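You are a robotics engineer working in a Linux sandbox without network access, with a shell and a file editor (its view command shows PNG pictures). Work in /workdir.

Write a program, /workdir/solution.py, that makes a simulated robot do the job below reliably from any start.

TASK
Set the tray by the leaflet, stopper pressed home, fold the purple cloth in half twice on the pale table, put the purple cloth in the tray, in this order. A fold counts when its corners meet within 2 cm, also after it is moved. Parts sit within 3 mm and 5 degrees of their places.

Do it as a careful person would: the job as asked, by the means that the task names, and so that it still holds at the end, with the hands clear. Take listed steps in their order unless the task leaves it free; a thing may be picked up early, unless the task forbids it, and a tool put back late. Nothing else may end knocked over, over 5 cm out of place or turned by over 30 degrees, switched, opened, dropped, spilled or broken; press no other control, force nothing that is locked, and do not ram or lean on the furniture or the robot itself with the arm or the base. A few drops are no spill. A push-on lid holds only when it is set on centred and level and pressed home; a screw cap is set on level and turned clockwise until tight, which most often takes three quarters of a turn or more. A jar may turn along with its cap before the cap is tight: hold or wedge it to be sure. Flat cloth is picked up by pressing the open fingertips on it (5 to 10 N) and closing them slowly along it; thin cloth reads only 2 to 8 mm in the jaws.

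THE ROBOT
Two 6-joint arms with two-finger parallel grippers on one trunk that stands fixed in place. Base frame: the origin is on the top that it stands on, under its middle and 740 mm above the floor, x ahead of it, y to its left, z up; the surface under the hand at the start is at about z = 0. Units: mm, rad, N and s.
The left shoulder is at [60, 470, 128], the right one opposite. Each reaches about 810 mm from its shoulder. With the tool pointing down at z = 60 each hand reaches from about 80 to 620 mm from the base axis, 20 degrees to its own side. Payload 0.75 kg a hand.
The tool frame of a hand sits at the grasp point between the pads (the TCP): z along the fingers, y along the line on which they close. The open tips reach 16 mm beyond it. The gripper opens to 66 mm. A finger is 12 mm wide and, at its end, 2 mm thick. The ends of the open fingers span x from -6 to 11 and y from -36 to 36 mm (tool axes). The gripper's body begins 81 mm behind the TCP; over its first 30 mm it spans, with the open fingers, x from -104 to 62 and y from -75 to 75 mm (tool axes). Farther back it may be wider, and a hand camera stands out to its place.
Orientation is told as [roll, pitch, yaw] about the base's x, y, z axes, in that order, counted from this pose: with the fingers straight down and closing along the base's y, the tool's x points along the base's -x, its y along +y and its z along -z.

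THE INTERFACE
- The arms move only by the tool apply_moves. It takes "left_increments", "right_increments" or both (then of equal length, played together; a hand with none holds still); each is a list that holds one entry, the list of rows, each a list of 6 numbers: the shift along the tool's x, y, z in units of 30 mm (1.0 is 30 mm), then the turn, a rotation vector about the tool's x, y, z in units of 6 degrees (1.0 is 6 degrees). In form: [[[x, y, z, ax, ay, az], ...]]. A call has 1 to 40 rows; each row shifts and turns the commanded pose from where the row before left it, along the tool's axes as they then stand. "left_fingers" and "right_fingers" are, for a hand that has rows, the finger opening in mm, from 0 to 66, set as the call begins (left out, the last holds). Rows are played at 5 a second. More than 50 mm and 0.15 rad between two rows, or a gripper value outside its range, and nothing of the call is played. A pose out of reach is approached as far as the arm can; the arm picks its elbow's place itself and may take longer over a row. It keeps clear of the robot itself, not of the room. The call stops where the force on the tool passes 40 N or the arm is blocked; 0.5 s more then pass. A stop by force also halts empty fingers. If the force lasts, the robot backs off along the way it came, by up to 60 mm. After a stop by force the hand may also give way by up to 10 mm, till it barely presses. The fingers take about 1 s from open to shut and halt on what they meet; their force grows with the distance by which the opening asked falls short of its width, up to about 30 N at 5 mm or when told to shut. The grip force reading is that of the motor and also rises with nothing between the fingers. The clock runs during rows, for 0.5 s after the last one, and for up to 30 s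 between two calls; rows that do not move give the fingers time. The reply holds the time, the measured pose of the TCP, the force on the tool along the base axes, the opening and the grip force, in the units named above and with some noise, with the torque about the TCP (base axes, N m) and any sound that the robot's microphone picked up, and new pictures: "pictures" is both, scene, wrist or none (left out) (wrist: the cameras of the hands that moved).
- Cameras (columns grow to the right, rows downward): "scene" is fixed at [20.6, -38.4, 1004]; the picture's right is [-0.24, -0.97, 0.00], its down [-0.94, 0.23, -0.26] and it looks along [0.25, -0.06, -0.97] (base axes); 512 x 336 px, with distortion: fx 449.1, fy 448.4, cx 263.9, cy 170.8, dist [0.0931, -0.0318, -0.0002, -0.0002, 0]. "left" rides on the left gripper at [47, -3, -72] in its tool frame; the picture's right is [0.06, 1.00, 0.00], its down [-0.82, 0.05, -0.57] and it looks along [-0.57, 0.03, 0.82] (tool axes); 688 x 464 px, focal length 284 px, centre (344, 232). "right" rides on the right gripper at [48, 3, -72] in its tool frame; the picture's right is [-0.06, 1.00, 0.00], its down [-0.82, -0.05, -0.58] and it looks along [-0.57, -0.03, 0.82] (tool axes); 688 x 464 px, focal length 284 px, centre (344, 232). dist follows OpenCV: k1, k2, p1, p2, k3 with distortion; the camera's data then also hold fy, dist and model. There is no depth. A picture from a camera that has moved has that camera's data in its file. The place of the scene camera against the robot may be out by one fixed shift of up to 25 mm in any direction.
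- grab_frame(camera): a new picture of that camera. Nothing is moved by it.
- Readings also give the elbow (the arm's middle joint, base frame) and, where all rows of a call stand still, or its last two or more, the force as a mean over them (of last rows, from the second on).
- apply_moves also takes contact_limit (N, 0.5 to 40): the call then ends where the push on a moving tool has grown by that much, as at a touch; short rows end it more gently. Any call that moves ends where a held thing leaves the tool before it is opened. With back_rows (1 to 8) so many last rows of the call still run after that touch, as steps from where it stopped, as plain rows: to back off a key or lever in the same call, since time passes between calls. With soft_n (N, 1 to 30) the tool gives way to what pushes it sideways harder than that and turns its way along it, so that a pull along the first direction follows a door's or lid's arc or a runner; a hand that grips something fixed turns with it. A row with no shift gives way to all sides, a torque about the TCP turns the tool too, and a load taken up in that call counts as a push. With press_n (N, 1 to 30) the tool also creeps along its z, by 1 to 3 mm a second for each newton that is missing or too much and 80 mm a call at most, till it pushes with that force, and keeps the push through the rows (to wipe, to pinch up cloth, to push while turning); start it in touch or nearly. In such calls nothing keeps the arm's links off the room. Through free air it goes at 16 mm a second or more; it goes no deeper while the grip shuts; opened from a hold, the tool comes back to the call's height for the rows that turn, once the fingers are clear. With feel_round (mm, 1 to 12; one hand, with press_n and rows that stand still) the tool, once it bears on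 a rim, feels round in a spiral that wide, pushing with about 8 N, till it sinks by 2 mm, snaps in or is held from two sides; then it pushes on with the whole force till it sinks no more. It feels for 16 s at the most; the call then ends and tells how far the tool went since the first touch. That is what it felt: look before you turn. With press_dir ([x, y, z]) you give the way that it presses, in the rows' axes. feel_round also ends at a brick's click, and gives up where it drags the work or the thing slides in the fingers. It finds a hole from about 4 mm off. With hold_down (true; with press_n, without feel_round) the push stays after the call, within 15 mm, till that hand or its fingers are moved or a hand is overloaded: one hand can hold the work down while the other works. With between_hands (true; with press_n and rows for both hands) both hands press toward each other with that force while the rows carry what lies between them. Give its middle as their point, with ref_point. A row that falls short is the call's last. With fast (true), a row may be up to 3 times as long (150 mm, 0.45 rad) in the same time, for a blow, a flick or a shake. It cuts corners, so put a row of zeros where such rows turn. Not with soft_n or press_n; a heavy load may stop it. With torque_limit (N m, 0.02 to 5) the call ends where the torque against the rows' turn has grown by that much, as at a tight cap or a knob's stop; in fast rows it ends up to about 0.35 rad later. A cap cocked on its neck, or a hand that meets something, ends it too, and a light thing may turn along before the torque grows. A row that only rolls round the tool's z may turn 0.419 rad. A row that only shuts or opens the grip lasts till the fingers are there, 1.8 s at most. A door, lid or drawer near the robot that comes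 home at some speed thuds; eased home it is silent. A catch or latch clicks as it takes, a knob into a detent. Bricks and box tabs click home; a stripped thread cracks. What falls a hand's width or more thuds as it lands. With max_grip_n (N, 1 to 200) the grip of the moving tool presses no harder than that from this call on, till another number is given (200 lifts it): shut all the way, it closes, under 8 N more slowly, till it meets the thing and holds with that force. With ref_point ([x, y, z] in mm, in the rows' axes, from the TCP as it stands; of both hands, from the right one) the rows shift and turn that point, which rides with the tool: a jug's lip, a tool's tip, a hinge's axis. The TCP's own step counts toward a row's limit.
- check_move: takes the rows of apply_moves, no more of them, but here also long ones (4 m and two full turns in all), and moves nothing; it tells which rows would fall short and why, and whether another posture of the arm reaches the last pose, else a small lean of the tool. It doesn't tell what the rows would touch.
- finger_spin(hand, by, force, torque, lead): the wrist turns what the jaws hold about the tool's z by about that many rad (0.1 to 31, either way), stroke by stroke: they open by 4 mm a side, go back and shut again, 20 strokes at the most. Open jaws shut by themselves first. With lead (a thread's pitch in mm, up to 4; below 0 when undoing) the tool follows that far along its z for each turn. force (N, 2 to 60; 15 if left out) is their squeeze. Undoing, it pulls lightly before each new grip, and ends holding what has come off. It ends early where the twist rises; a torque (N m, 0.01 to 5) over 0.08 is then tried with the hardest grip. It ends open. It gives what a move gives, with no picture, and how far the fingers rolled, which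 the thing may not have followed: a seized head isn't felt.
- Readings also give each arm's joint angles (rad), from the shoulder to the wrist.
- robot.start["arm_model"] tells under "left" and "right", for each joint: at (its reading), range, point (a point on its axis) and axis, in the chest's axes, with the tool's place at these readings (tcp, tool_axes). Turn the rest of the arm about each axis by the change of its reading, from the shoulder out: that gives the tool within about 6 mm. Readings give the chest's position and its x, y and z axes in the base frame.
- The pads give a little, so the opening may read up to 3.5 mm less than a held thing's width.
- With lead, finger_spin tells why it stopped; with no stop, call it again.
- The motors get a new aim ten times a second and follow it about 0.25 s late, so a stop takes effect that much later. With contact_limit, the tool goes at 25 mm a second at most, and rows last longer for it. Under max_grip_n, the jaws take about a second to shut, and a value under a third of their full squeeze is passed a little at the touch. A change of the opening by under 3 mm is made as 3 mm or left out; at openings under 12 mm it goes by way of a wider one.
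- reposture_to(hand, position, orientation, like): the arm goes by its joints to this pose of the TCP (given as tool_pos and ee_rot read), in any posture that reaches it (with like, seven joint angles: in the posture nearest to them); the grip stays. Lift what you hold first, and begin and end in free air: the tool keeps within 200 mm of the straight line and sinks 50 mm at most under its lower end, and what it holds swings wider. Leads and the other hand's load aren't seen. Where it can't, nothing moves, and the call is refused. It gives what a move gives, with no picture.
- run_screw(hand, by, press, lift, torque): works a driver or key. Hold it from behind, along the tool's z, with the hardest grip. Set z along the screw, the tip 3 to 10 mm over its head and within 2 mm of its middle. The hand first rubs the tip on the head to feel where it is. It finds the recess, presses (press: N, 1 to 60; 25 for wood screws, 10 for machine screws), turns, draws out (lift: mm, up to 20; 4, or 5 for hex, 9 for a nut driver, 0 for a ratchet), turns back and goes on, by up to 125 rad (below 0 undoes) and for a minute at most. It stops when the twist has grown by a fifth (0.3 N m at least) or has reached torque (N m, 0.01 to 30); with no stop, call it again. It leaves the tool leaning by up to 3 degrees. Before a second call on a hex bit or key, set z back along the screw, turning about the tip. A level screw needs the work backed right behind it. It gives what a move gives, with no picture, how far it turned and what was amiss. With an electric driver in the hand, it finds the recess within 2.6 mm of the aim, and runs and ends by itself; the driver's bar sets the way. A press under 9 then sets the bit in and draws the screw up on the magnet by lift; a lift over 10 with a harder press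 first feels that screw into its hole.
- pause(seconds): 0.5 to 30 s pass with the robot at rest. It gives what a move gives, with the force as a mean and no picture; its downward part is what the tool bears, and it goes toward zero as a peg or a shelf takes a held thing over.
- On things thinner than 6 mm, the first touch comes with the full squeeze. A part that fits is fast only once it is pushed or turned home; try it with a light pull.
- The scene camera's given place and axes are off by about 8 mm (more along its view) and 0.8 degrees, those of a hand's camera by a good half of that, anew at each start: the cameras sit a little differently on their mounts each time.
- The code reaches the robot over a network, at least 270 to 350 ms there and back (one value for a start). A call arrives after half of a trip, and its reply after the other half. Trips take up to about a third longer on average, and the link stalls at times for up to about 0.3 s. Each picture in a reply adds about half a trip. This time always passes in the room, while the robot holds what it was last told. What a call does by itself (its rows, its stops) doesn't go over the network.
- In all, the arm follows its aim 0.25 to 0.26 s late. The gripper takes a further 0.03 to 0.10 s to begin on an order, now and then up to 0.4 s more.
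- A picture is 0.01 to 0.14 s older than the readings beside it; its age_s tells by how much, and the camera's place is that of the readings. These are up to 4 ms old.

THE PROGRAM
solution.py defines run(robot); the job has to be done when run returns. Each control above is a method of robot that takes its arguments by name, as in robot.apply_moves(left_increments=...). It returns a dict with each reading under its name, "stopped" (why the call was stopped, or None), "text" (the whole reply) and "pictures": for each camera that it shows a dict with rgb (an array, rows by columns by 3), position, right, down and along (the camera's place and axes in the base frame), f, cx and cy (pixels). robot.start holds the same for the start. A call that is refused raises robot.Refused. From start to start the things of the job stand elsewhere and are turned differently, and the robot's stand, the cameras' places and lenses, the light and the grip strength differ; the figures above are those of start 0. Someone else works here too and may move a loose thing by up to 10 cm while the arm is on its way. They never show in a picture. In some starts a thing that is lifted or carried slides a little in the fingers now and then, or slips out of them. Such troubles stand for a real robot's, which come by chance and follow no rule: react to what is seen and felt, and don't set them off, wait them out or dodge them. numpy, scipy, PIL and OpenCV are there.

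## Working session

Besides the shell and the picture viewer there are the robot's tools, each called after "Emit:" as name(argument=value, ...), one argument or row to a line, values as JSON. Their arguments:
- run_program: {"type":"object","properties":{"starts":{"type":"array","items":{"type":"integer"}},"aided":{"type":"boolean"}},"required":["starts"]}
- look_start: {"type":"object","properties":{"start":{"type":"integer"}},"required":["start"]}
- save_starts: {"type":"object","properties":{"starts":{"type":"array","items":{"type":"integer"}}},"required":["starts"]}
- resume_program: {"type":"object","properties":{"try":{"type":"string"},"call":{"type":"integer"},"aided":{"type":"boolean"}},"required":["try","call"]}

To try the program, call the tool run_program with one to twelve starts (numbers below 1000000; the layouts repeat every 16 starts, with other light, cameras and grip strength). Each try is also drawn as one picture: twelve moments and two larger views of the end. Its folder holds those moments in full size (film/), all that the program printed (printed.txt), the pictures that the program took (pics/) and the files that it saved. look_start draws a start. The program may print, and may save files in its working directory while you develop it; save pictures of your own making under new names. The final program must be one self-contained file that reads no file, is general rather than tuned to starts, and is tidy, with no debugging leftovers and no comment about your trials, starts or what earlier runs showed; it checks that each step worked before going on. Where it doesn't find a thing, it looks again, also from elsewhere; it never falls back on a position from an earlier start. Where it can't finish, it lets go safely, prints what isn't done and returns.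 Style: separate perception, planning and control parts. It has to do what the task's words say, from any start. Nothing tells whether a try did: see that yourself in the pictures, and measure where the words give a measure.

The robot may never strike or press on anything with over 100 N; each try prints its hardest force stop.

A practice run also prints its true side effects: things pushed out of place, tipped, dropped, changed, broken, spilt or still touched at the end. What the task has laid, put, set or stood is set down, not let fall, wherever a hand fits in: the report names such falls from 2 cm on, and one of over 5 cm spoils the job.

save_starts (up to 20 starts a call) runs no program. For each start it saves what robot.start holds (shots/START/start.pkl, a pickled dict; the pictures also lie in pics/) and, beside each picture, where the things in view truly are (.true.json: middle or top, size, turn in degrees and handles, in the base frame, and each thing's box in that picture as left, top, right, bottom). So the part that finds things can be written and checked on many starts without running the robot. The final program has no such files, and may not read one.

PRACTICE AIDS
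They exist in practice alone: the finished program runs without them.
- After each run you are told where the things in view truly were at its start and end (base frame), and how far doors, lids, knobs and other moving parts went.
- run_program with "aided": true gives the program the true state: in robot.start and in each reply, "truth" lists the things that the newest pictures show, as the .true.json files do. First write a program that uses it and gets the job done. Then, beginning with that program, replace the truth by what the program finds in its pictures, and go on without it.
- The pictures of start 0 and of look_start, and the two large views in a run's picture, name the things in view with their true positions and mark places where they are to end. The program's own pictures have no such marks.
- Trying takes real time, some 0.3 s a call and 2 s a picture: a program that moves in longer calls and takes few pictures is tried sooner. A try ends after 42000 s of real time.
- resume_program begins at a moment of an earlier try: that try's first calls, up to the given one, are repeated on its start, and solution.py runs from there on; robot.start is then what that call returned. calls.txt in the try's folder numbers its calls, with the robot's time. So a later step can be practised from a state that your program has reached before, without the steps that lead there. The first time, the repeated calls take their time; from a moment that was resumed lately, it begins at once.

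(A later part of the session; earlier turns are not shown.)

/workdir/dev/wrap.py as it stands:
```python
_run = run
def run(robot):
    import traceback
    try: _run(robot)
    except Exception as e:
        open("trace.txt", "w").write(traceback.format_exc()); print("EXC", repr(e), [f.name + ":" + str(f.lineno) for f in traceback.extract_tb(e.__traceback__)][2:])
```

View /workdir/v/a.png

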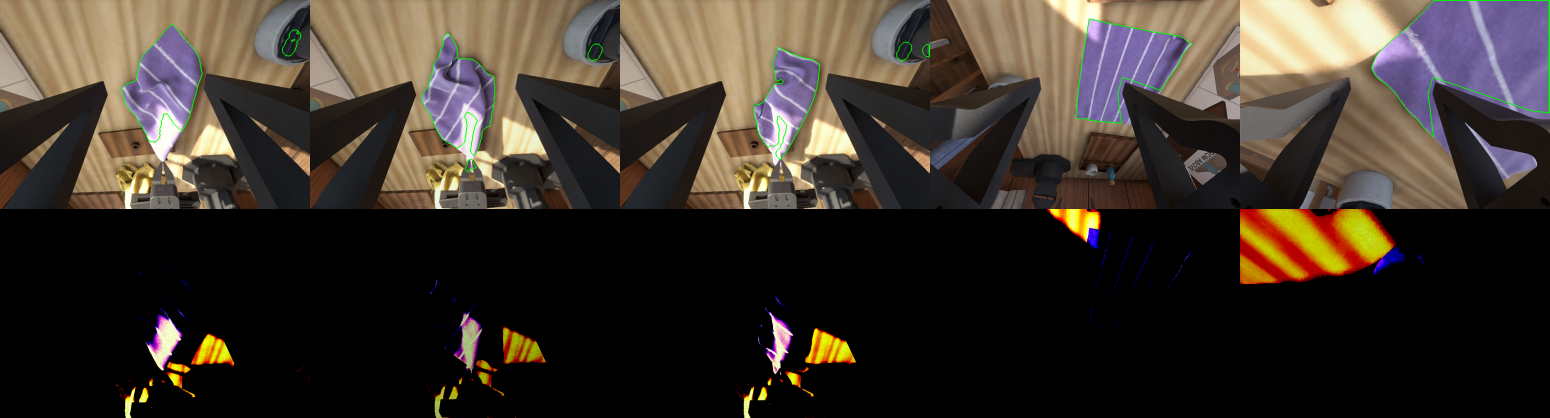

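```bash
cd /workdir && python3 - <<'E'
import glob,cv2,numpy as np
res=[]
for d in sorted(glob.glob('runs/0[45][12689]_start*'))+sorted(glob.glob('shots/*')):
    fs=[f for f in sorted(glob.glob(d+'/d0[0-3]*survey*.png'))][:18]
    best=(0,0,None)
    for f in fs:
        im=cv2.imread(f); n=((im[...,2]>243)&(im[...,1]>240)).sum(); m=(im.min(-1)>236).sum()
        if n>best[0]: best=(n,m,f)
    if best[0]>3000: res.append(best)
print(len(res),[(r[0],r[1],r[2][5:16]) for r in res])
res.sort(key=lambda r:-r[1]); ims=[cv2.resize(cv2.imread(r[2]),None,fx=.45,fy=.45,interpolation=cv2.INTER_AREA) for r in res[:10]]
ims+=[0*ims[0]]*(-len(ims)%5); cv2.imwrite('v/a.png',np.vstack([np.hstack(ims[i:i+5]) for i in range(0,len(ims),5)]))
E
sed -n '/^def find_tray/,/^def find_board/p' src/25*.py; sed -n '/^class Part/,/^def /p' src/25*.py | grep -A12 "def distance"
```

```text
35 [(np.int64(5549), np.int64(5784), '041_start16'), (np.int64(22517), np.int64(19643), '041_start18'), (np.int64(17493), np.int64(16778), '041_start19'), (np.int64(9385), np.int64(12735), '041_start24'), (np.int64(11769), np.int64(11921), '041_start27'), (np.int64(8349), np.int64(8958), '041_start28'), (np.int64(11500), np.int64(9793), '042_start32'), (np.int64(8775), np.int64(8817), '042_start34'), (np.int64(5394), np.int64(5928), '042_start35'), (np.int64(8360), np.int64(7941), '042_start37'), (np.int64(10772), np.int64(7882), '042_start40'), (np.int64(3577), np.int64(3180), '042_start43'), (np.int64(19445), np.int64(893), '042_start44'), (np.int64(22542), np.int64(18872), '042_start47'), (np.int64(21144), np.int64(20997), '048_start33'), (np.int64(12860), np.int64(8650), '048_start36'), (np.int64(15916), np.int64(1370), '048_start38'), (np.int64(9533), np.int64(9573), '048_start39'), (np.int64(4898), np.int64(5247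), '048_start41'), (np.int64(4507), np.int64(3855), '048_start42'), (np.int64(5549), np.int64(5742), '048_start48'), (np.int64(14932), np.int64(12850), '048_start53'), (np.int64(21264), np.int64(21130), '056_start33'), (np.int64(12723), np.int64(8666), '056_start36'), (np.int64(15901), np.int64(1235), '056_start38'), (np.int64(9533), np.int64(9573), '056_start39'), (np.int64(4813), np.int64(5181), '056_start41'), (np.int64(4728), np.int64(3922), '056_start42'), (np.int64(17294), np.int64(1698), '059_start38'), (np.int64(8693), np.int64(9016), '059_start64'), (np.int64(29349), np.int64(1766), '059_start66'), (np.int64(22796), np.int64(20515), '059_start67'), (np.int64(36508), np.int64(2469), '059_start69'), (np.int64(28516), np.int64(28583), '059_start72'), (np.int64(18574), np.int64(5449), '059_start75')]
def find_tray(views):
    """The tray, with its first axis toward the end that holds the rings, and the rings."""
    tray = find_slab(views, (300, 210, 22), (320, -365), 130, np.radians(np.arange(-135, -44, 5)))
    rings = {shape: Part.resting(shape, tray.point(*place), TRAY_FLOOR) for shape, place in RINGS.items()}
    seen = [refit_upright(nearest_views(views, ring.centre), ring, 10) for ring in rings.values()]
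    shifts = [ring.centre - rings[ring.shape].centre for ring in seen if ring.support > 0.55]
    shift = np.mean(shifts, axis=0)[:2] if shifts else np.zeros(2)
    tray.centre = tray.centre + shift
    return tray, {shape: Part(shape, ring.centre + at(shift, 0)) for shape, ring in rings.items()}


def find_board(views):
    def distance(self, points):
        """Roughly how far points are from the part's surface."""
        local = self.frame.inverse().apply(points)
        height = np.clip(local[..., 2], 0, self.shape.height)
        aside = np.hypot(local[..., 0], local[..., 1]) - self.shape.radius_at(height)
        beyond = np.abs(local[..., 2] - height)
        return np.where(aside > 0, np.hypot(aside, beyond), np.where(beyond > 0, beyond, aside))


def nearest_views(views, point, count=4):
```

View /workdir/v/a.png

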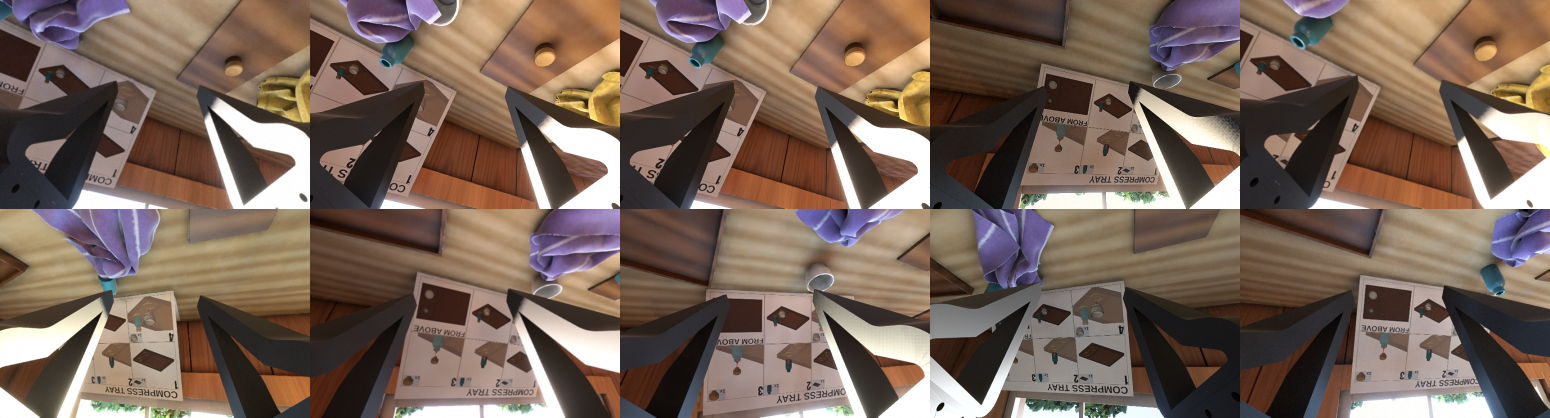

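```bash
cd /workdir; wc -l src/*; cat build.sh; cat src/90_main.py; cat src/85_dev.py
```

```text
   177 src/10_geometry.py
   299 src/20_calibration.py
   375 src/25_parts_seeing.py
   246 src/30_cloth_seeing.py
   267 src/40_planning.py
   249 src/45_cloth_planning.py
   230 src/60_control.py
   130 src/65_crew.py
   303 src/70_tray_work.py
   482 src/75_cloth_work.py
    74 src/85_dev.py
    14 src/86_common.py
    39 src/90_main.py
  2885 total
#!/bin/sh
# usage: build.sh dev/main.py  (dev build)
cd /workdir; cat src/[0-8]*.py "$1" dev/wrap.py > solution.py; python3 -m py_compile solution.py
# =============================================================================
# The job
# =============================================================================

def do_job(crew, left_to_do):
    views = crew.calibrate()
    crew.map_room(views)
    tray, cloth = TrayWork(crew, views), ClothWork(crew)

    def check_tray():
        if not tray.confirm():
            tray.look_again()
            tray.set_tray(cloth.move_off)
            crew.room.cloth = None

    tray.set_tray(cloth.move_off)
    check_tray()
    left_to_do.pop(0)
    say("TRAY SET", cloth.centre); pickle.dump(room_state(crew), open("room.pkl", "wb"))  #D
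    cloth.do(check_tray)
    check_tray()
    left_to_do.pop(0)


def run(robot):
    robot = Spy(robot)  #D
    crew = Crew(robot)
    left_to_do = ["setting the tray", "folding the cloth and putting it in the tray"]
    try:
        do_job(crew, left_to_do)
    except (Unfinished, robot.Refused) as problem:
        print(f"Not done: {' and '.join(left_to_do)} ({problem}).")
    try:
        crew.put_everything_down()
        if crew.room and crew.room.shirt:
            crew.park(*HANDS)
    except (Unfinished, robot.Refused) as problem:
        print(f"The hands could not be parked ({problem}).")
    say("END", left_to_do, spread(), cl())  #D
import pickle, os, time, sys
DEV = dict(until=1900, again=1500, n=0, views=[], log=[])
def keep(view, tag=""):
    DEV["n"] += 1
    name = f"d{DEV['n']:03d}_{tag}_{view.hand}"
    cv2.imwrite(name + ".png", view.rgb[:, :, ::-1])
    d = {k: getattr(view, k) for k in ("hand", "f", "centre", "q", "opening", "cast")}; d["camera"] = (view.camera.p, view.camera.R); d["tool"] = (view.tool.p, view.tool.R)
    d["name"] = name; d["truth"] = DEV.get("truth"); d["clock"] = DEV.get("clock")
    DEV["views"].append(d)
    pickle.dump(DEV["views"], open("views.pkl", "wb"))
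    return view
class Spy:
    def __init__(s, robot): s.r = robot; s.start = robot.start; s.Refused = robot.Refused; s.note(robot.start); s.n = 0
    def note(s, r):
        if r.get("truth"): DEV["truth"] = {**(DEV.get("truth") or {}), **{t["name"]: t for t in r["truth"]}}
        if "clock" in r: DEV["clock"] = r["clock"]
    def __getattr__(s, k):
        f = getattr(s.r, k)
        def g(*a, **kw):
            r = f(*a, **kw); s.note(r); DEV["log"].append((k, kw, {a_: b for a_, b in r.items() if a_ not in ("pictures", "text")})); s.n += 1; DEV["calls"] = s.n
            if r.get("stopped") or "out of reach" in r["text"]: say("  [stop]", r.get("stopped"), [l for l in r["text"].split("\n") if "out of reach" in l])
            for l in r["text"].split("\n"):
                if "sound" in l or "heard" in l: say("  [snd]", l)
            return r
        return g
np.set_printoptions(precision=1, suppress=True, linewidth=200)
def fmt(x):
    if isinstance(x, (tuple, list)): return "(" + " ".join(map(fmt, x)) + ")"
    if isinstance(x, (float, np.floating)): return f"{x:.3g}"
    if isinstance(x, np.ndarray): return "[" + " ".join(f"{v:.1f}" if abs(v) < 30 else f"{v:.0f}" for v in x.ravel()) + "]"
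    return str(x)
def say(*a):
    open("log.txt", "a").write(f"{DEV.get('calls')} t={DEV.get('clock') or 0:.0f} " + " ".join(map(fmt, a)) + "\n")
    if DEV.get("echo"): print(" ".join(map(fmt, a)))


def dump(): pickle.dump(DEV["log"], open("log.pkl", "wb"))
def save_cal(rig, name): pickle.dump({h: (a.offsets, a.mount.p, a.mount.R, a.nominal_mount.p, a.nominal_mount.R) for h, a in rig.arms.items()}, open(name, "wb"))
def load_cal(rig, name):
    for h, (o, p, R, p0, R0) in pickle.load(open(name, "rb")).items(): rig.arms[h].offsets, rig.arms[h].mount = o, Pose(p, R)
def scene(rig, tag=""):
    DEV["n"] += 1
    cv2.imwrite(f"d{DEV['n']:03d}_{tag}_scene.png", rig.robot.grab_frame(camera="scene")["pictures"]["scene"]["rgb"][:, :, ::-1])
def corners(): return np.array(DEV["truth"]["purple cloth"]["own_corners"])
def spread():
    t = (DEV.get("truth") or {}).get("purple cloth")
    if not t: return ""
    c = corners(); d = sorted(dist(c[i], c[j]) for i in range(4) for j in range(i))
    return "TRUE pairs %.0f %.0f max %.0f" % (d[0], d[1], d[-1])
def cl():
    t = (DEV.get("truth") or {}).get("purple cloth")
    return t and "cloth " + " ".join("(%d %d %d)" % tuple(c) for c in t['own_corners']) + f" open {t['lies_open']} top {t['top_z']:.0f}"


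def resumed(robot, cal):
    real = robot.start
    robot.start = pickle.load(open("/workdir/shots/0/start.pkl", "rb"))
    rig = Rig(robot); load_cal(rig, f"/workdir/runs/{cal}/cal.pkl")
    rig.reply = real if "left_tool_pos" in real else robot.pause(seconds=0.5)
    for a in rig.arms.values(): a.read(rig.reply); a.rebase(None, None); a.goal = a.pose
    return rig
NAMES = {"flask": "teal flask", "stopper": "cork stopper", "bowl": "dipping bowl"}
def show(p):
    if p is None: return "None"
    t = (DEV.get("truth") or {}).get(NAMES.get(p.shape.name))
    return f"{p.shape.name} {fmt(p.centre)} tilt {np.degrees(p.tilt):.0f} sup {p.support:.2f}" + (f" | err {fmt(p.centre - t['centre'])} {t['tilt']}" if t else "")
def room_state(crew):
    r = crew.room
    return dict(leaflet=(r.leaflet.foot, r.leaflet.slant), tray=(r.tray.size, r.tray.centre, r.tray.yaw), board=(r.board.size, r.board.centre, r.board.yaw), shirt=r.shirt.tree.data, parts={s.name: (p.centre, p.axis, p.support) for s, p in r.parts.items()})
def resumed_crew(robot, run):
    crew = Crew.__new__(Crew); crew.rig = resumed(robot, run); crew.arms = crew.rig.arms; d = pickle.load(open(f"/workdir/runs/{run}/room.pkl", "rb"))
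    shirt = Heap.__new__(Heap); shirt.tree = cKDTree(d["shirt"])
    crew.room = Room(Leaflet(*d["leaflet"]), Slab(*d["tray"]), Slab(*d["board"]), shirt, None, {s: Part(s, *d["parts"][s.name]) for s in [*SEATS, *RINGS]})
    return crew
```

```bash
cd /workdir; cat src/75_cloth_work.py
```

```text
# =============================================================================
# Control: the cloth
# =============================================================================

class Rumpled(Setback):
    """The cloth has to be spread anew. Its argument is the view that shows this."""


@dataclass
class Hold:
    """A hand's pinch on the cloth."""
    axes: np.ndarray    # of the hand when it pinched
    body: float         # heading from the pinch into the cloth at that time
    span: float         # the opening for letting go

    def axes_for(self, body):
        """The hand's axes at which the cloth leaves the pinch toward a heading."""
        return turn((body - self.body) * UP) @ self.axes


class ClothWork:
    """Spreads the cloth, folds it twice and lays it in the tray."""

    def __init__(self, crew):
        self.crew, self.rig, self.arms, self.room = crew, crew.rig, crew.arms, crew.room
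        self.holds = {}
        self.misses = 0

    @property
    def centre(self):
        return work_centre(self.room)

    # ---- looking -------------------------------------------------------------

    def overview(self):
        """The cloth from above, from four places over the work area."""
        views, (x, y) = [], self.centre
        self.rise(HANDS)
        for ahead in (-70, 60):
            self.rig.move({hand: Pose(np.array([x + ahead, y + 150 * side, 245]),
                                      hand_axes(-side * np.pi / 2, 0.08)) for hand, side in SIDE.items()},
                          fingers=dict.fromkeys(HANDS, FULL_OPEN), rest=2, pictures="wrist")
            views += [self.rig.picture(hand) for hand in HANDS]
        [keep(v, "over") for v in views]; show_top(TopView(views), "Tover"); say("overview", cl())  #D
        return TopView(views)

    def wide_view(self):
        """The cloth wherever it lies."""
        self.crew.park(*HANDS)
        return TopView(self.crew.look_round(SURVEY))

    def close_view(self, hand, xy, yaw, height=120):
        """The cloth round a place, from one hand."""
        pose = leaning(self.room, self.arms[hand], at(xy - 25 * along(yaw), height), hand_axes(yaw))
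        return TopView([self.crew.look(hand, pose, opening=FULL_OPEN)], self.room.level(xy) + 1.5)

    def tray_view(self):
        """The cloth in the tray, looking along each of its four edges from straight above."""
        box, views = self.room.compartment, []
        for quarter, aside in ((0, 70), (0, -70), (1, 80), (1, -80)):
            yaw = wrap(box.yaw, np.pi / 2) + quarter * np.pi / 2
            xy = box.centre - 30 * along(yaw) + aside * along(yaw + np.pi / 2)
            stand = leaning(self.room, self.arms["right"], at(xy, 170), hand_axes(yaw))
            views.append(self.crew.look("right", stand, opening=FULL_OPEN))
        return TopView(views, TRAY_FLOOR + 2.5, True)

    # ---- handling ------------------------------------------------------------

    def rise(self, hands, level=110):
        low = {hand: raised(self.arms[hand], self.arms[hand].pose, level) for hand in hands
               if self.arms[hand].pose.p[2] < level - 10}
        if low:
            self.rig.move(low)

    def touch_down(self, poses, span):
        """Presses open finger tips on the cloth. Returns the poses that are then commanded."""
        def lifted(heights):
            return {hand: pose.shifted(heights[hand] * UP) for hand, pose in poses.items()}

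        self.rig.move({hand: route(self.room, self.arms[hand], pose, hand_points(span))
                       for hand, pose in lifted(dict.fromkeys(poses, 60)).items()},
                      fingers=dict.fromkeys(poses, span))
        self.rig.move(lifted(dict.fromkeys(poses, 25)))
        self.rig.settle(lifted(dict.fromkeys(poses, 25)), 1.0, 2)
        depths = dict.fromkeys(poses, -1.5)
        for _ in range(5):
            pressed = lifted(depths)
            self.rig.move(pressed, step=10, touching=True)
            lags = {hand: self.arms[hand].pose.p[2] - pressed[hand].p[2] for hand in poses}
            light = [hand for hand in poses
                     if lags[hand] < 2 or lags[hand] < 5.5 and self.arms[hand].force[2] < 6]
            if not light:
                break
            for hand in light:
                depths[hand] -= max(3.2 - lags[hand], 1.5)
        return pressed

    def lift_off(self, poses):
        """Lifts shut fingers just clear of the table. Returns the hands that hold cloth."""
        for _ in range(3):
            if not self.rig.move({hand: pose.shifted(10 * UP) for hand, pose in poses.items()}, step=8,
                                 rest=4, fingers=dict.fromkeys(poses, 0), touching=True):
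                break
        for hand in poses:
            self.arms[hand].rebase(None, None)
        return [hand for hand in poses if self.arms[hand].opening > 1.0]

    def pinch(self, poses, span):
        """Pinches the cloth up with one hand or both. Returns the hands that hold it."""
        self.touch_down(poses, span)
        t0 = DEV["clock"]; down = [(self.arms[h].tips - poses[h].apply(TIPS), self.arms[h].force[2]) for h in poses]  #D
        self.rig.fingers(dict.fromkeys(poses, 0), rows=2)
        first = [self.arms[h].opening for h in poses]  #D
        holding = self.lift_off(poses)
        say("pinch", list(poses), span, down, DEV["clock"] - t0, first, [self.arms[h].opening for h in poses])  #D
        return holding

    def take(self, hand, xy, body, at_tip, prefer=None):
        """Looks closely and pinches the cloth at a tip, across the line that halves it, or near xy."""
        arm = self.arms[hand]
        for span in (40, 44, 50, 56):
            yaw = pinch_pose(self.room, arm, xy + 25 * at_tip * along(body), body, prefer)[1]
            top = self.close_view(hand, xy + 25 * at_tip * along(body), yaw)
            if at_tip:
                xy = top.tip(-along(body), xy)
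            spot = top.pinch_spot(xy + TIP_INSET * at_tip * along(body), body, span, 5 if at_tip else 7)
            show_top(top, "aim", [spot], box=(max(0, int(xy[0]) - 90), max(0, int(xy[0]) - 90) + 180, int(xy[1]) - 90, int(xy[1]) + 90))  #D
            if finger_room(self.room, spot, body, span) < 10:
                break
            pose, prefer = pinch_pose(self.room, arm, spot, body, yaw)
            if self.pinch({hand: pose}, span):
                self.holds[hand] = Hold(hand_axes(prefer), body, span)
                return
        raise Setback("the cloth cannot be pinched up")

    def carry(self, paths, bodies, step=20, rest=1, tilts=None):
        """Moves the pinches through points; the cloth is to leave them toward the given headings."""
        self.rig.move({hand: [leaning(self.room, self.arms[hand], point, tilt @ self.holds[hand].axes_for(body))
                              for point, body, tilt in zip(points, np.broadcast_to(bodies[hand], len(points)),
                                                           tilts or itertools.repeat(np.eye(3)))]
                       for hand, points in paths.items()}, step=step, rest=rest)
        say("holding", [(h, self.arms[h].opening, self.arms[h].grip) for h in paths])  #D
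        if any(self.arms[hand].opening < 1.0 for hand in paths):
            raise Setback("the cloth has slipped out of the fingers")

    def drape(self, folds, width):
        """Lifts the crease that the hands hold `width` apart, lays the cloth down by it and lets go."""
        left, right = (self.arms[hand].tips[:2] for hand in HANDS)
        plan = plan_drape(self.room, folds)
        lifts, lays = plan.stations((left + right) / 2, heading(left - right))
        for stations, step, rest in ((lifts, 20, 5), (lays, 15, 1)):
            self.carry({hand: [station.tips(side, width) for station in stations]
                        for hand, side in SIDE.items()},
                       {hand: [station.across + np.pi * (side > 0) for station in stations]
                        for hand, side in SIDE.items()}, step, rest, [station.tilt for station in stations])
            say("hung" if rest > 1 else "laid", folds, self.arms["left"].tips, cl()); rest > 1 and scene(self.rig, "hung")  #D
        if plan.tilt:
            self.release(HANDS, False)
        else:
            self.stroke_down(HANDS, plan.way)

    def stroke_down(self, hands, way):
        """Lets go of a crease that has been laid, and strokes it flat toward a heading."""
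        arms = {hand: self.arms[hand] for hand in hands}
        self.rig.fingers(dict.fromkeys(hands, 12), rows=2)
        self.rig.move({hand: leaning(self.room, arm, arm.tips + at(30 * along(way), 6), arm.pose.R)
                       for hand, arm in arms.items()}, step=10, touching=True)
        self.draw_back(hands)

    def draw_back(self, hands):
        for hand in hands:
            del self.holds[hand]
        self.rig.move({hand: raised(self.arms[hand], backed_off(self.arms[hand].pose, 70), 0)
                       for hand in hands}, step=20)

    def release(self, hands, press=True):
        """Lets go and draws back; with `press`, the tips open along the table."""
        if press:
            self.rig.move({hand: tips_at(at(self.arms[hand].tips, 0.0), self.arms[hand].pose.R)
                           for hand in hands}, step=8, touching=True)
        self.rig.fingers({hand: self.holds[hand].span for hand in hands}, rows=2)
        self.draw_back(hands)

    def lay_aside(self):
        """After a setback: lowers what the hands still hold over the work area, and lets go."""
        (x, y), self.holds = self.centre, {}
        holding = [hand for hand, arm in self.arms.items() if arm.shut and 0.6 < arm.opening < 14]
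        try:
            if len(holding) == 1 and self.arms[holding[0]].tips[2] > 40:
                hand, arm = holding[0], self.arms[holding[0]]
                self.crew.park(OTHER[hand])
                axes, end = hand_axes(arm.pose.yaw), (x, y + 70 * SIDE[hand])
                points = at(arm.tips, max(arm.tips[2], 300)), at(end, 300), at(end, 50)
                self.rig.move({hand: [leaning(self.room, arm, point, axes) for point in points]}, step=20)
        except Setback:
            pass
        self.crew.put_everything_down()

    def move_off(self, part):
        """Lifts the heap off a part, or just away if the part is unknown, and lowers it elsewhere."""
        room, heap = self.room, self.room.cloth
        if not len(heap.base):
            raise Setback("the cloth cannot be seen")
        near = heap.base.mean(0) if part is None else part.centre[:2]
        spots = heap.base[(heap.distance(at_level(heap.base, 28)) < 2)
                          & (room.clearance(at_level(heap.base, 30)) > 28)]
        xy = min(spots if len(spots) else heap.base, key=lambda spot: dist(spot, near))
        hand = "left" if xy[1] > -10 else "right"
        self.crew.park(OTHER[hand])
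        line = heading(near - xy)
        try:
            pose, yaw = pinch_pose(room, self.arms[hand], xy, line)
        except Setback:
            line = self.arms[hand].bearing(xy)
            pose, yaw = pinch_pose(room, self.arms[hand], xy, line)
        if not (self.pinch({hand: pose}, 40) or self.pinch({hand: pose}, 50)):
            raise Setback("the cloth cannot be pinched up")
        self.holds[hand] = Hold(hand_axes(yaw), line, 44)
        places, gaps = room.free_spots((250, 400), (-140, 80), cloth=False)
        gaps = np.minimum(gaps, np.linalg.norm(places - near, axis=1) - 30)
        place = places[np.argmax(np.minimum(gaps, 130) + 0.15 * places[:, 0])]
        self.carry({hand: [at(xy, 160), at(xy, 340), at(place, 370)]}, {hand: line}, 20, 3)
        self.carry({hand: [at(place, 200), at(place, 55)]}, {hand: line})
        self.release([hand], False)

    # ---- spreading -----------------------------------------------------------

    def stretch_out(self, hand, hang=375):
        """Lays the cloth out in a line by one pinch. Returns a view, its far tip and its length."""
        side, (x, y), arm = SIDE[hand], self.centre, self.arms[hand]
        body = {hand: -side * np.pi / 2}
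        start, end = np.array([x - 30, y - side * 110]), np.array([x - 30, y + side * (hang - 75)])
        self.crew.park(OTHER[hand])
        lift = 300 if self.room.tray.aside(arm.tips) < -10 and arm.tips[2] < 35 else 120
        self.carry({hand: [at(arm.tips, lift), at((x - 30, y), hang + 45)]}, body, 30, 4)
        self.carry({hand: laying_path(start, end, hang, 50)}, body, 25)
        top = self.close_view(OTHER[hand], np.array([x - 30, y + side * 10]), side * np.pi / 2, 200)
        tip = top.far_tip(arm.tips[:2], body[hand])
        length = dist(tip, arm.tips[:2]) + 0.5 * arm.tips[2]
        show_top(top, "Tline", [tip]); say("line", hand, length, cl())  #D
        if side * tip[1] > 55 and length < min(hang - 60, 290):
            return self.stretch_out(hand, max(length + 30, 200))
        return top, tip, length

    def change_over(self, holder, taker, tip, body):
        """One hand lets go, and the same or the other takes the cloth by a tip. Returns the latter."""
        self.release([holder], False)
        self.crew.park(OTHER[taker])
        self.take(taker, tip, body, True)
        return taker

    def lay_diagonal(self, hand):
        """Lays down the cloth that is held near two opposite corners, and frees one hand.

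        Returns a view and the tip that the cloth trails, which is a corner between those two.
        """
        other, side, (x, y) = OTHER[hand], SIDE[hand], self.centre
        half = dist(self.arms[hand].tips, self.arms[other].tips) / 2
        lanes, bodies = {hand: y + side * half, other: y - side * half}, {hand: -side * 1.9, other: side * 2.4}
        self.carry({name: [at((x, lane), 260)] for name, lane in lanes.items()}, bodies, 25, 4)
        self.carry({name: laying_path(np.array([115, lanes[name]]), np.array([x + 130, lanes[name]]), 210, height)
                    for name, height in ((hand, 20), (other, 42))}, bodies)
        self.release([hand], False)
        top = self.close_view(hand, np.array([x - 70, y + side * 15]), -side * 0.6, 200)
        return top, top.tip((-1, 0))

    def spread(self, top):
        """Goes hand over hand until it holds a crease along the stripes, and lays the cloth open by it.

        The cloth hangs broad along only one of its diagonals; along the other, its tip doubles up.
        """
        grips = first_grips(self.room, self.arms, top)
        if not grips:
            raise Setback("the cloth lies where the fingers cannot take it")
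        first = grips[self.misses % len(grips)]
        hand, self.misses = first.hand, self.misses + 1
        show_top(top, "Tfirst", [first.xy]); say("SPREAD", self.misses, hand, first.xy, first.at_tip, len(grips), cl())  #D
        self.crew.park(OTHER[hand])
        self.take(hand, first.xy, first.body, first.at_tip)
        for _ in range(12):
            other = OTHER[hand]
            top, tip, length = self.stretch_out(hand)
            self.misses = 0
            grip = length > 315 and hem_grip(top, top.corner(tip), 0.0)
            if length > 315 and not grip:
                say("flank")  #D
                self.change_over(hand, hand, *top.flank(self.arms[hand].tips[:2], tip))
            elif not (grip and top.is_striped_along(grip[1], tip, 80)):
                hand = self.change_over(hand, other, tip, top.inward(tip, 60))
            else:
                self.take(other, *grip, False, grip[1])
                top, tip = self.lay_diagonal(hand)
                corner = top.corner(tip)
                grip = hem_grip(top, corner, SIDE[hand] * np.pi / 2)
                show_top(top, "Tpair", [corner.point]); say("pair", dist(corner.point, self.arms[other].tips[:2]), cl())  #D
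                if grip and 245 < dist(corner.point, self.arms[other].tips[:2]) < 310:
                    self.take(hand, *grip, False, grip[1])
                    return self.drape(0, CLOTH - 26)
                self.change_over(other, hand, tip, corner.bisector)
        raise Setback("no two corners of the cloth can be found")

    def stroke_out(self, hand, corner, gap):
        """Flattens a corner that is turned up: one finger pins the cloth, the other sweeps over it."""
        arm, outward = self.arms[hand], corner.bisector + np.pi
        pin = at(corner.point - (gap + 40) * along(outward), 0)
        axes = pinch_pose(self.room, arm, pin[:2], outward + np.pi / 2)[0].R
        poses = {opening: straddle(axes, pin, outward, opening, 3) for opening in (18, 30, 42, 54, FULL_OPEN)}
        push = self.touch_down({hand: poses[18]}, 18)[hand].p - poses.pop(18).p
        for opening, pose in poses.items():
            self.rig.move({hand: pose.shifted(push)}, fingers={hand: opening}, touching=True)
            say("stroke", self.arms[hand].opening, self.arms[hand].tips - at(corner.point, 0), self.arms[hand].force)  #D
        self.rig.move({hand: backed_off(arm.pose, 30)}, step=15, touching=True)
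        arm.rebase(None, None)
        keep(self.rig.look(hand), "stroked"); say("stroked", cl())  #D

    def open_view(self):
        """An overview of the cloth lying open. It folds well only if the first fold runs along the stripes."""
        top = self.overview()
        if not (top.opened and top.is_striped_along(np.pi / 2, top.opened.centre, 150)):
            raise Rumpled(top)
        return top

    def smooth(self):
        """Turns the open cloth over until the near hem and the one on the flap have both been seen clean."""
        flap_is_clean = False
        for turns in range(6):
            top = self.open_view()
            for hand, ear in top.ears().items():
                self.stroke_out(hand, ear, top.gap(ear.point))
            if top.ears():
                top = self.open_view()
            if top.ears() and turns > 1:
                break
            if flap_is_clean and top.hem_is_clean() and top.opened.size[0] > CLOTH - FLAP - 9:
                return top
            if self.fold(top, top.opened, 0):
                flap_is_clean = top.hem_is_clean()
        else:
            top = self.overview()
        raise Rumpled(top)

    # ---- folding and stowing -------------------------------------------------

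    def still_there(self, top, poses):
        """Brings the hands over their poses and looks whether the cloth lies as it did."""
        self.rig.move({hand: pose.shifted(60 * UP) for hand, pose in poses.items()}, pictures="wrist")
        [keep(self.rig.picture(hand), "hover") for hand in poses]  #D
        return TopView([self.rig.picture(hand) for hand in poses]).agrees_with(top)

    def take_crease(self, poses, bodies):
        """Pinches a single layer with both hands."""
        holding = self.pinch(poses, 44)
        if len(holding) < 2:
            holding += self.pinch({hand: pose for hand, pose in poses.items() if hand not in holding}, 48)
        self.holds = {hand: Hold(poses[hand].R, bodies[hand], 44) for hand in holding}

    def take_ridge(self, poses, bodies):
        """Takes two layers with both hands.

        Only where the layers are joined does a pinch get both. Lifted there, they rise into a
        ridge, which the other hand clamps at its foot.
        """
        first = closed_side(self.room)
        second = OTHER[first]
        if not (self.pinch({first: poses[first]}, 50) or self.pinch({first: poses[first]}, 50)):
            return
        self.holds[first] = Hold(poses[first].R, bodies[first], 14)
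        ridge = sloping(poses, first)
        self.rig.move({first: ridge[first], second: ridge[second].shifted(40 * UP)}, step=10)
        for height, opening in ((5, 56), (11, 30), (17, 16), (22, 0)):
            lifted = {hand: pose.shifted(height * UP) for hand, pose in ridge.items()}
            self.rig.move(lifted, step=10 if opening > 50 else 2, fingers={second: opening}, touching=True)
            keep(self.rig.look(second), "tent"); say("tent", self.arms[first].opening, self.arms[second].opening, cl())  #D
        self.rig.fingers({second: 0}, rows=2)
        if self.arms[second].opening > 1.0:
            self.holds[second] = Hold(poses[second].R, bodies[second], 14)
        keep(self.rig.look(first), "two")  #D

    def fold(self, top, sheet, folds):
        """Lays the cloth anew so that it has so many folds; with none, it is turned over.

        Returns False if it has been left lying, because it was moved or a pinch has failed.
        """
        ends = crease_ends(self.room, top, sheet, folds)
        poses = crease_poses(self.room, self.arms, ends)
        for hand, pose in poses.items():
            self.crew.travel(hand, pose.shifted((0, SIDE[hand] * 110, 90)), opening=FULL_OPEN)
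        if self.still_there(top, poses):
            take = self.take_crease if folds < 2 else self.take_ridge
            take(poses, {hand: heading(ends[OTHER[hand]] - ends[hand]) for hand in HANDS})
        taken = len(self.holds) == 2
        if taken:
            self.drape(folds, dist(*ends.values()) - 2)
        elif self.holds:
            self.release(list(self.holds))
        self.rig.move({hand: raised(arm, arm.pose.shifted((0, SIDE[hand] * 100, 0)), 130)
                       for hand, arm in self.arms.items()})
        return taken

    def scoop(self, pose, outward, span):
        """Clamps all layers of a fold: the inner finger stays put and the outer one sweeps the edge up."""
        arm = self.arms["right"]
        anchor, lead = pose.apply(TIPS)[:2] - span / 2 * along(outward), 0.0
        down = self.touch_down({"right": pose}, span)["right"]
        for opening in np.linspace(span, 14, 5)[1:]:
            goal = down.shifted(at(((opening - span) / 2 - lead) * along(outward), 0))
            self.rig.move({"right": goal}, fingers={"right": opening}, touching=True)
            creep = (arm.tips[:2] - anchor) @ along(outward) - arm.opening / 2
            lead = np.clip(lead + 0.7 * creep, -4, 6)
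            say("step", arm.opening, creep, arm.tips[2], arm.force)  #D
        goal = goal.shifted(at(-4 * along(outward), 0))
        self.rig.move({"right": goal}, fingers={"right": 0}, touching=True, rest=4)
        self.rig.fingers({"right": 0}, rows=2)
        self.lift_off({"right": arm.pose})
        keep(self.rig.look("right"), "scoop"); say("scooped", arm.opening, spread(), cl())  #D

    def stow(self, top, sheet, depth):
        """Carries the packet by its last fold into the tray. Returns False if it is still on the table."""
        arm, span, outward = self.arms["right"], depth + 9, sheet.yaw
        pose, yaw = scoop_pose(self.room, arm, top.edge(sheet.centre, along(outward)), outward, depth, span)
        self.crew.park("left")
        self.crew.travel("right", pose.shifted(70 * UP), opening=FULL_OPEN)
        if not self.still_there(top, {"right": pose}):
            return False
        self.scoop(pose, outward, span)
        self.holds["right"] = Hold(hand_axes(yaw), outward + np.pi, 14)
        if not 1.9 < arm.opening < 5.6:
            self.stroke_down(["right"], outward)
            return False
        path, ways = stowing_path(self.room, arm.tips[:2], outward)
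        self.carry({"right": path}, {"right": ways + np.pi}, 14)
        keep(self.rig.look("right"), "scoop"); say("over", spread(), cl())  #D
        self.stroke_down(["right"], ways[-1])
        return True

    def is_stowed(self):
        """Whether the cloth lies within the compartment, with the outline of a good double fold."""
        top = self.tray_view()
        show_top(top, "Ttray", box=(40, 560, -520, 230)); say("tray", cl())  #D
        return bool(top.folded(2)) and self.room.compartment.aside(top.outline).max() < 3

    def fold_and_stow(self, before_stowing):
        """Folds the open cloth twice and lays it in the tray, looking at it after each step."""
        folds, depths = 0, [26, 22, 29]
        top = self.smooth()
        sheet = top.opened
        for _ in range(8):
            if folds < 2:
                folds += self.fold(top, sheet, folds + 1)
            else:
                before_stowing()
                if self.stow(top, sheet, depths.pop(0)):
                    if self.is_stowed():
                        return
                    raise Setback("the cloth does not lie well in the tray")
            top = self.overview()
            sheet = top.folded(folds) if folds else top.opened and top.hem_is_clean() and top.opened
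            if not sheet or not depths:
                break
        raise Rumpled(top)

    def do(self, before_stowing):
        """Starts afresh from spreading until the folded cloth is seen in the tray."""
        top = None
        for _ in range(24):
            if DEV["clock"] > DEV["until"]: break  #D
            self.room.cloth = None
            try:
                self.spread(top or self.wide_view())
                self.fold_and_stow(before_stowing)
                say("DONE", spread())  #D
                if DEV["clock"] < DEV["again"]: top = None; continue  #D
                return
            except Rumpled as rumpled:
                top = rumpled.args[0]
            except Setback:
                say("SETBACK", sys.exc_info()[1])  #D
                self.lay_aside()
                top = None
        raise Unfinished("the cloth is not folded twice and in the tray")
```

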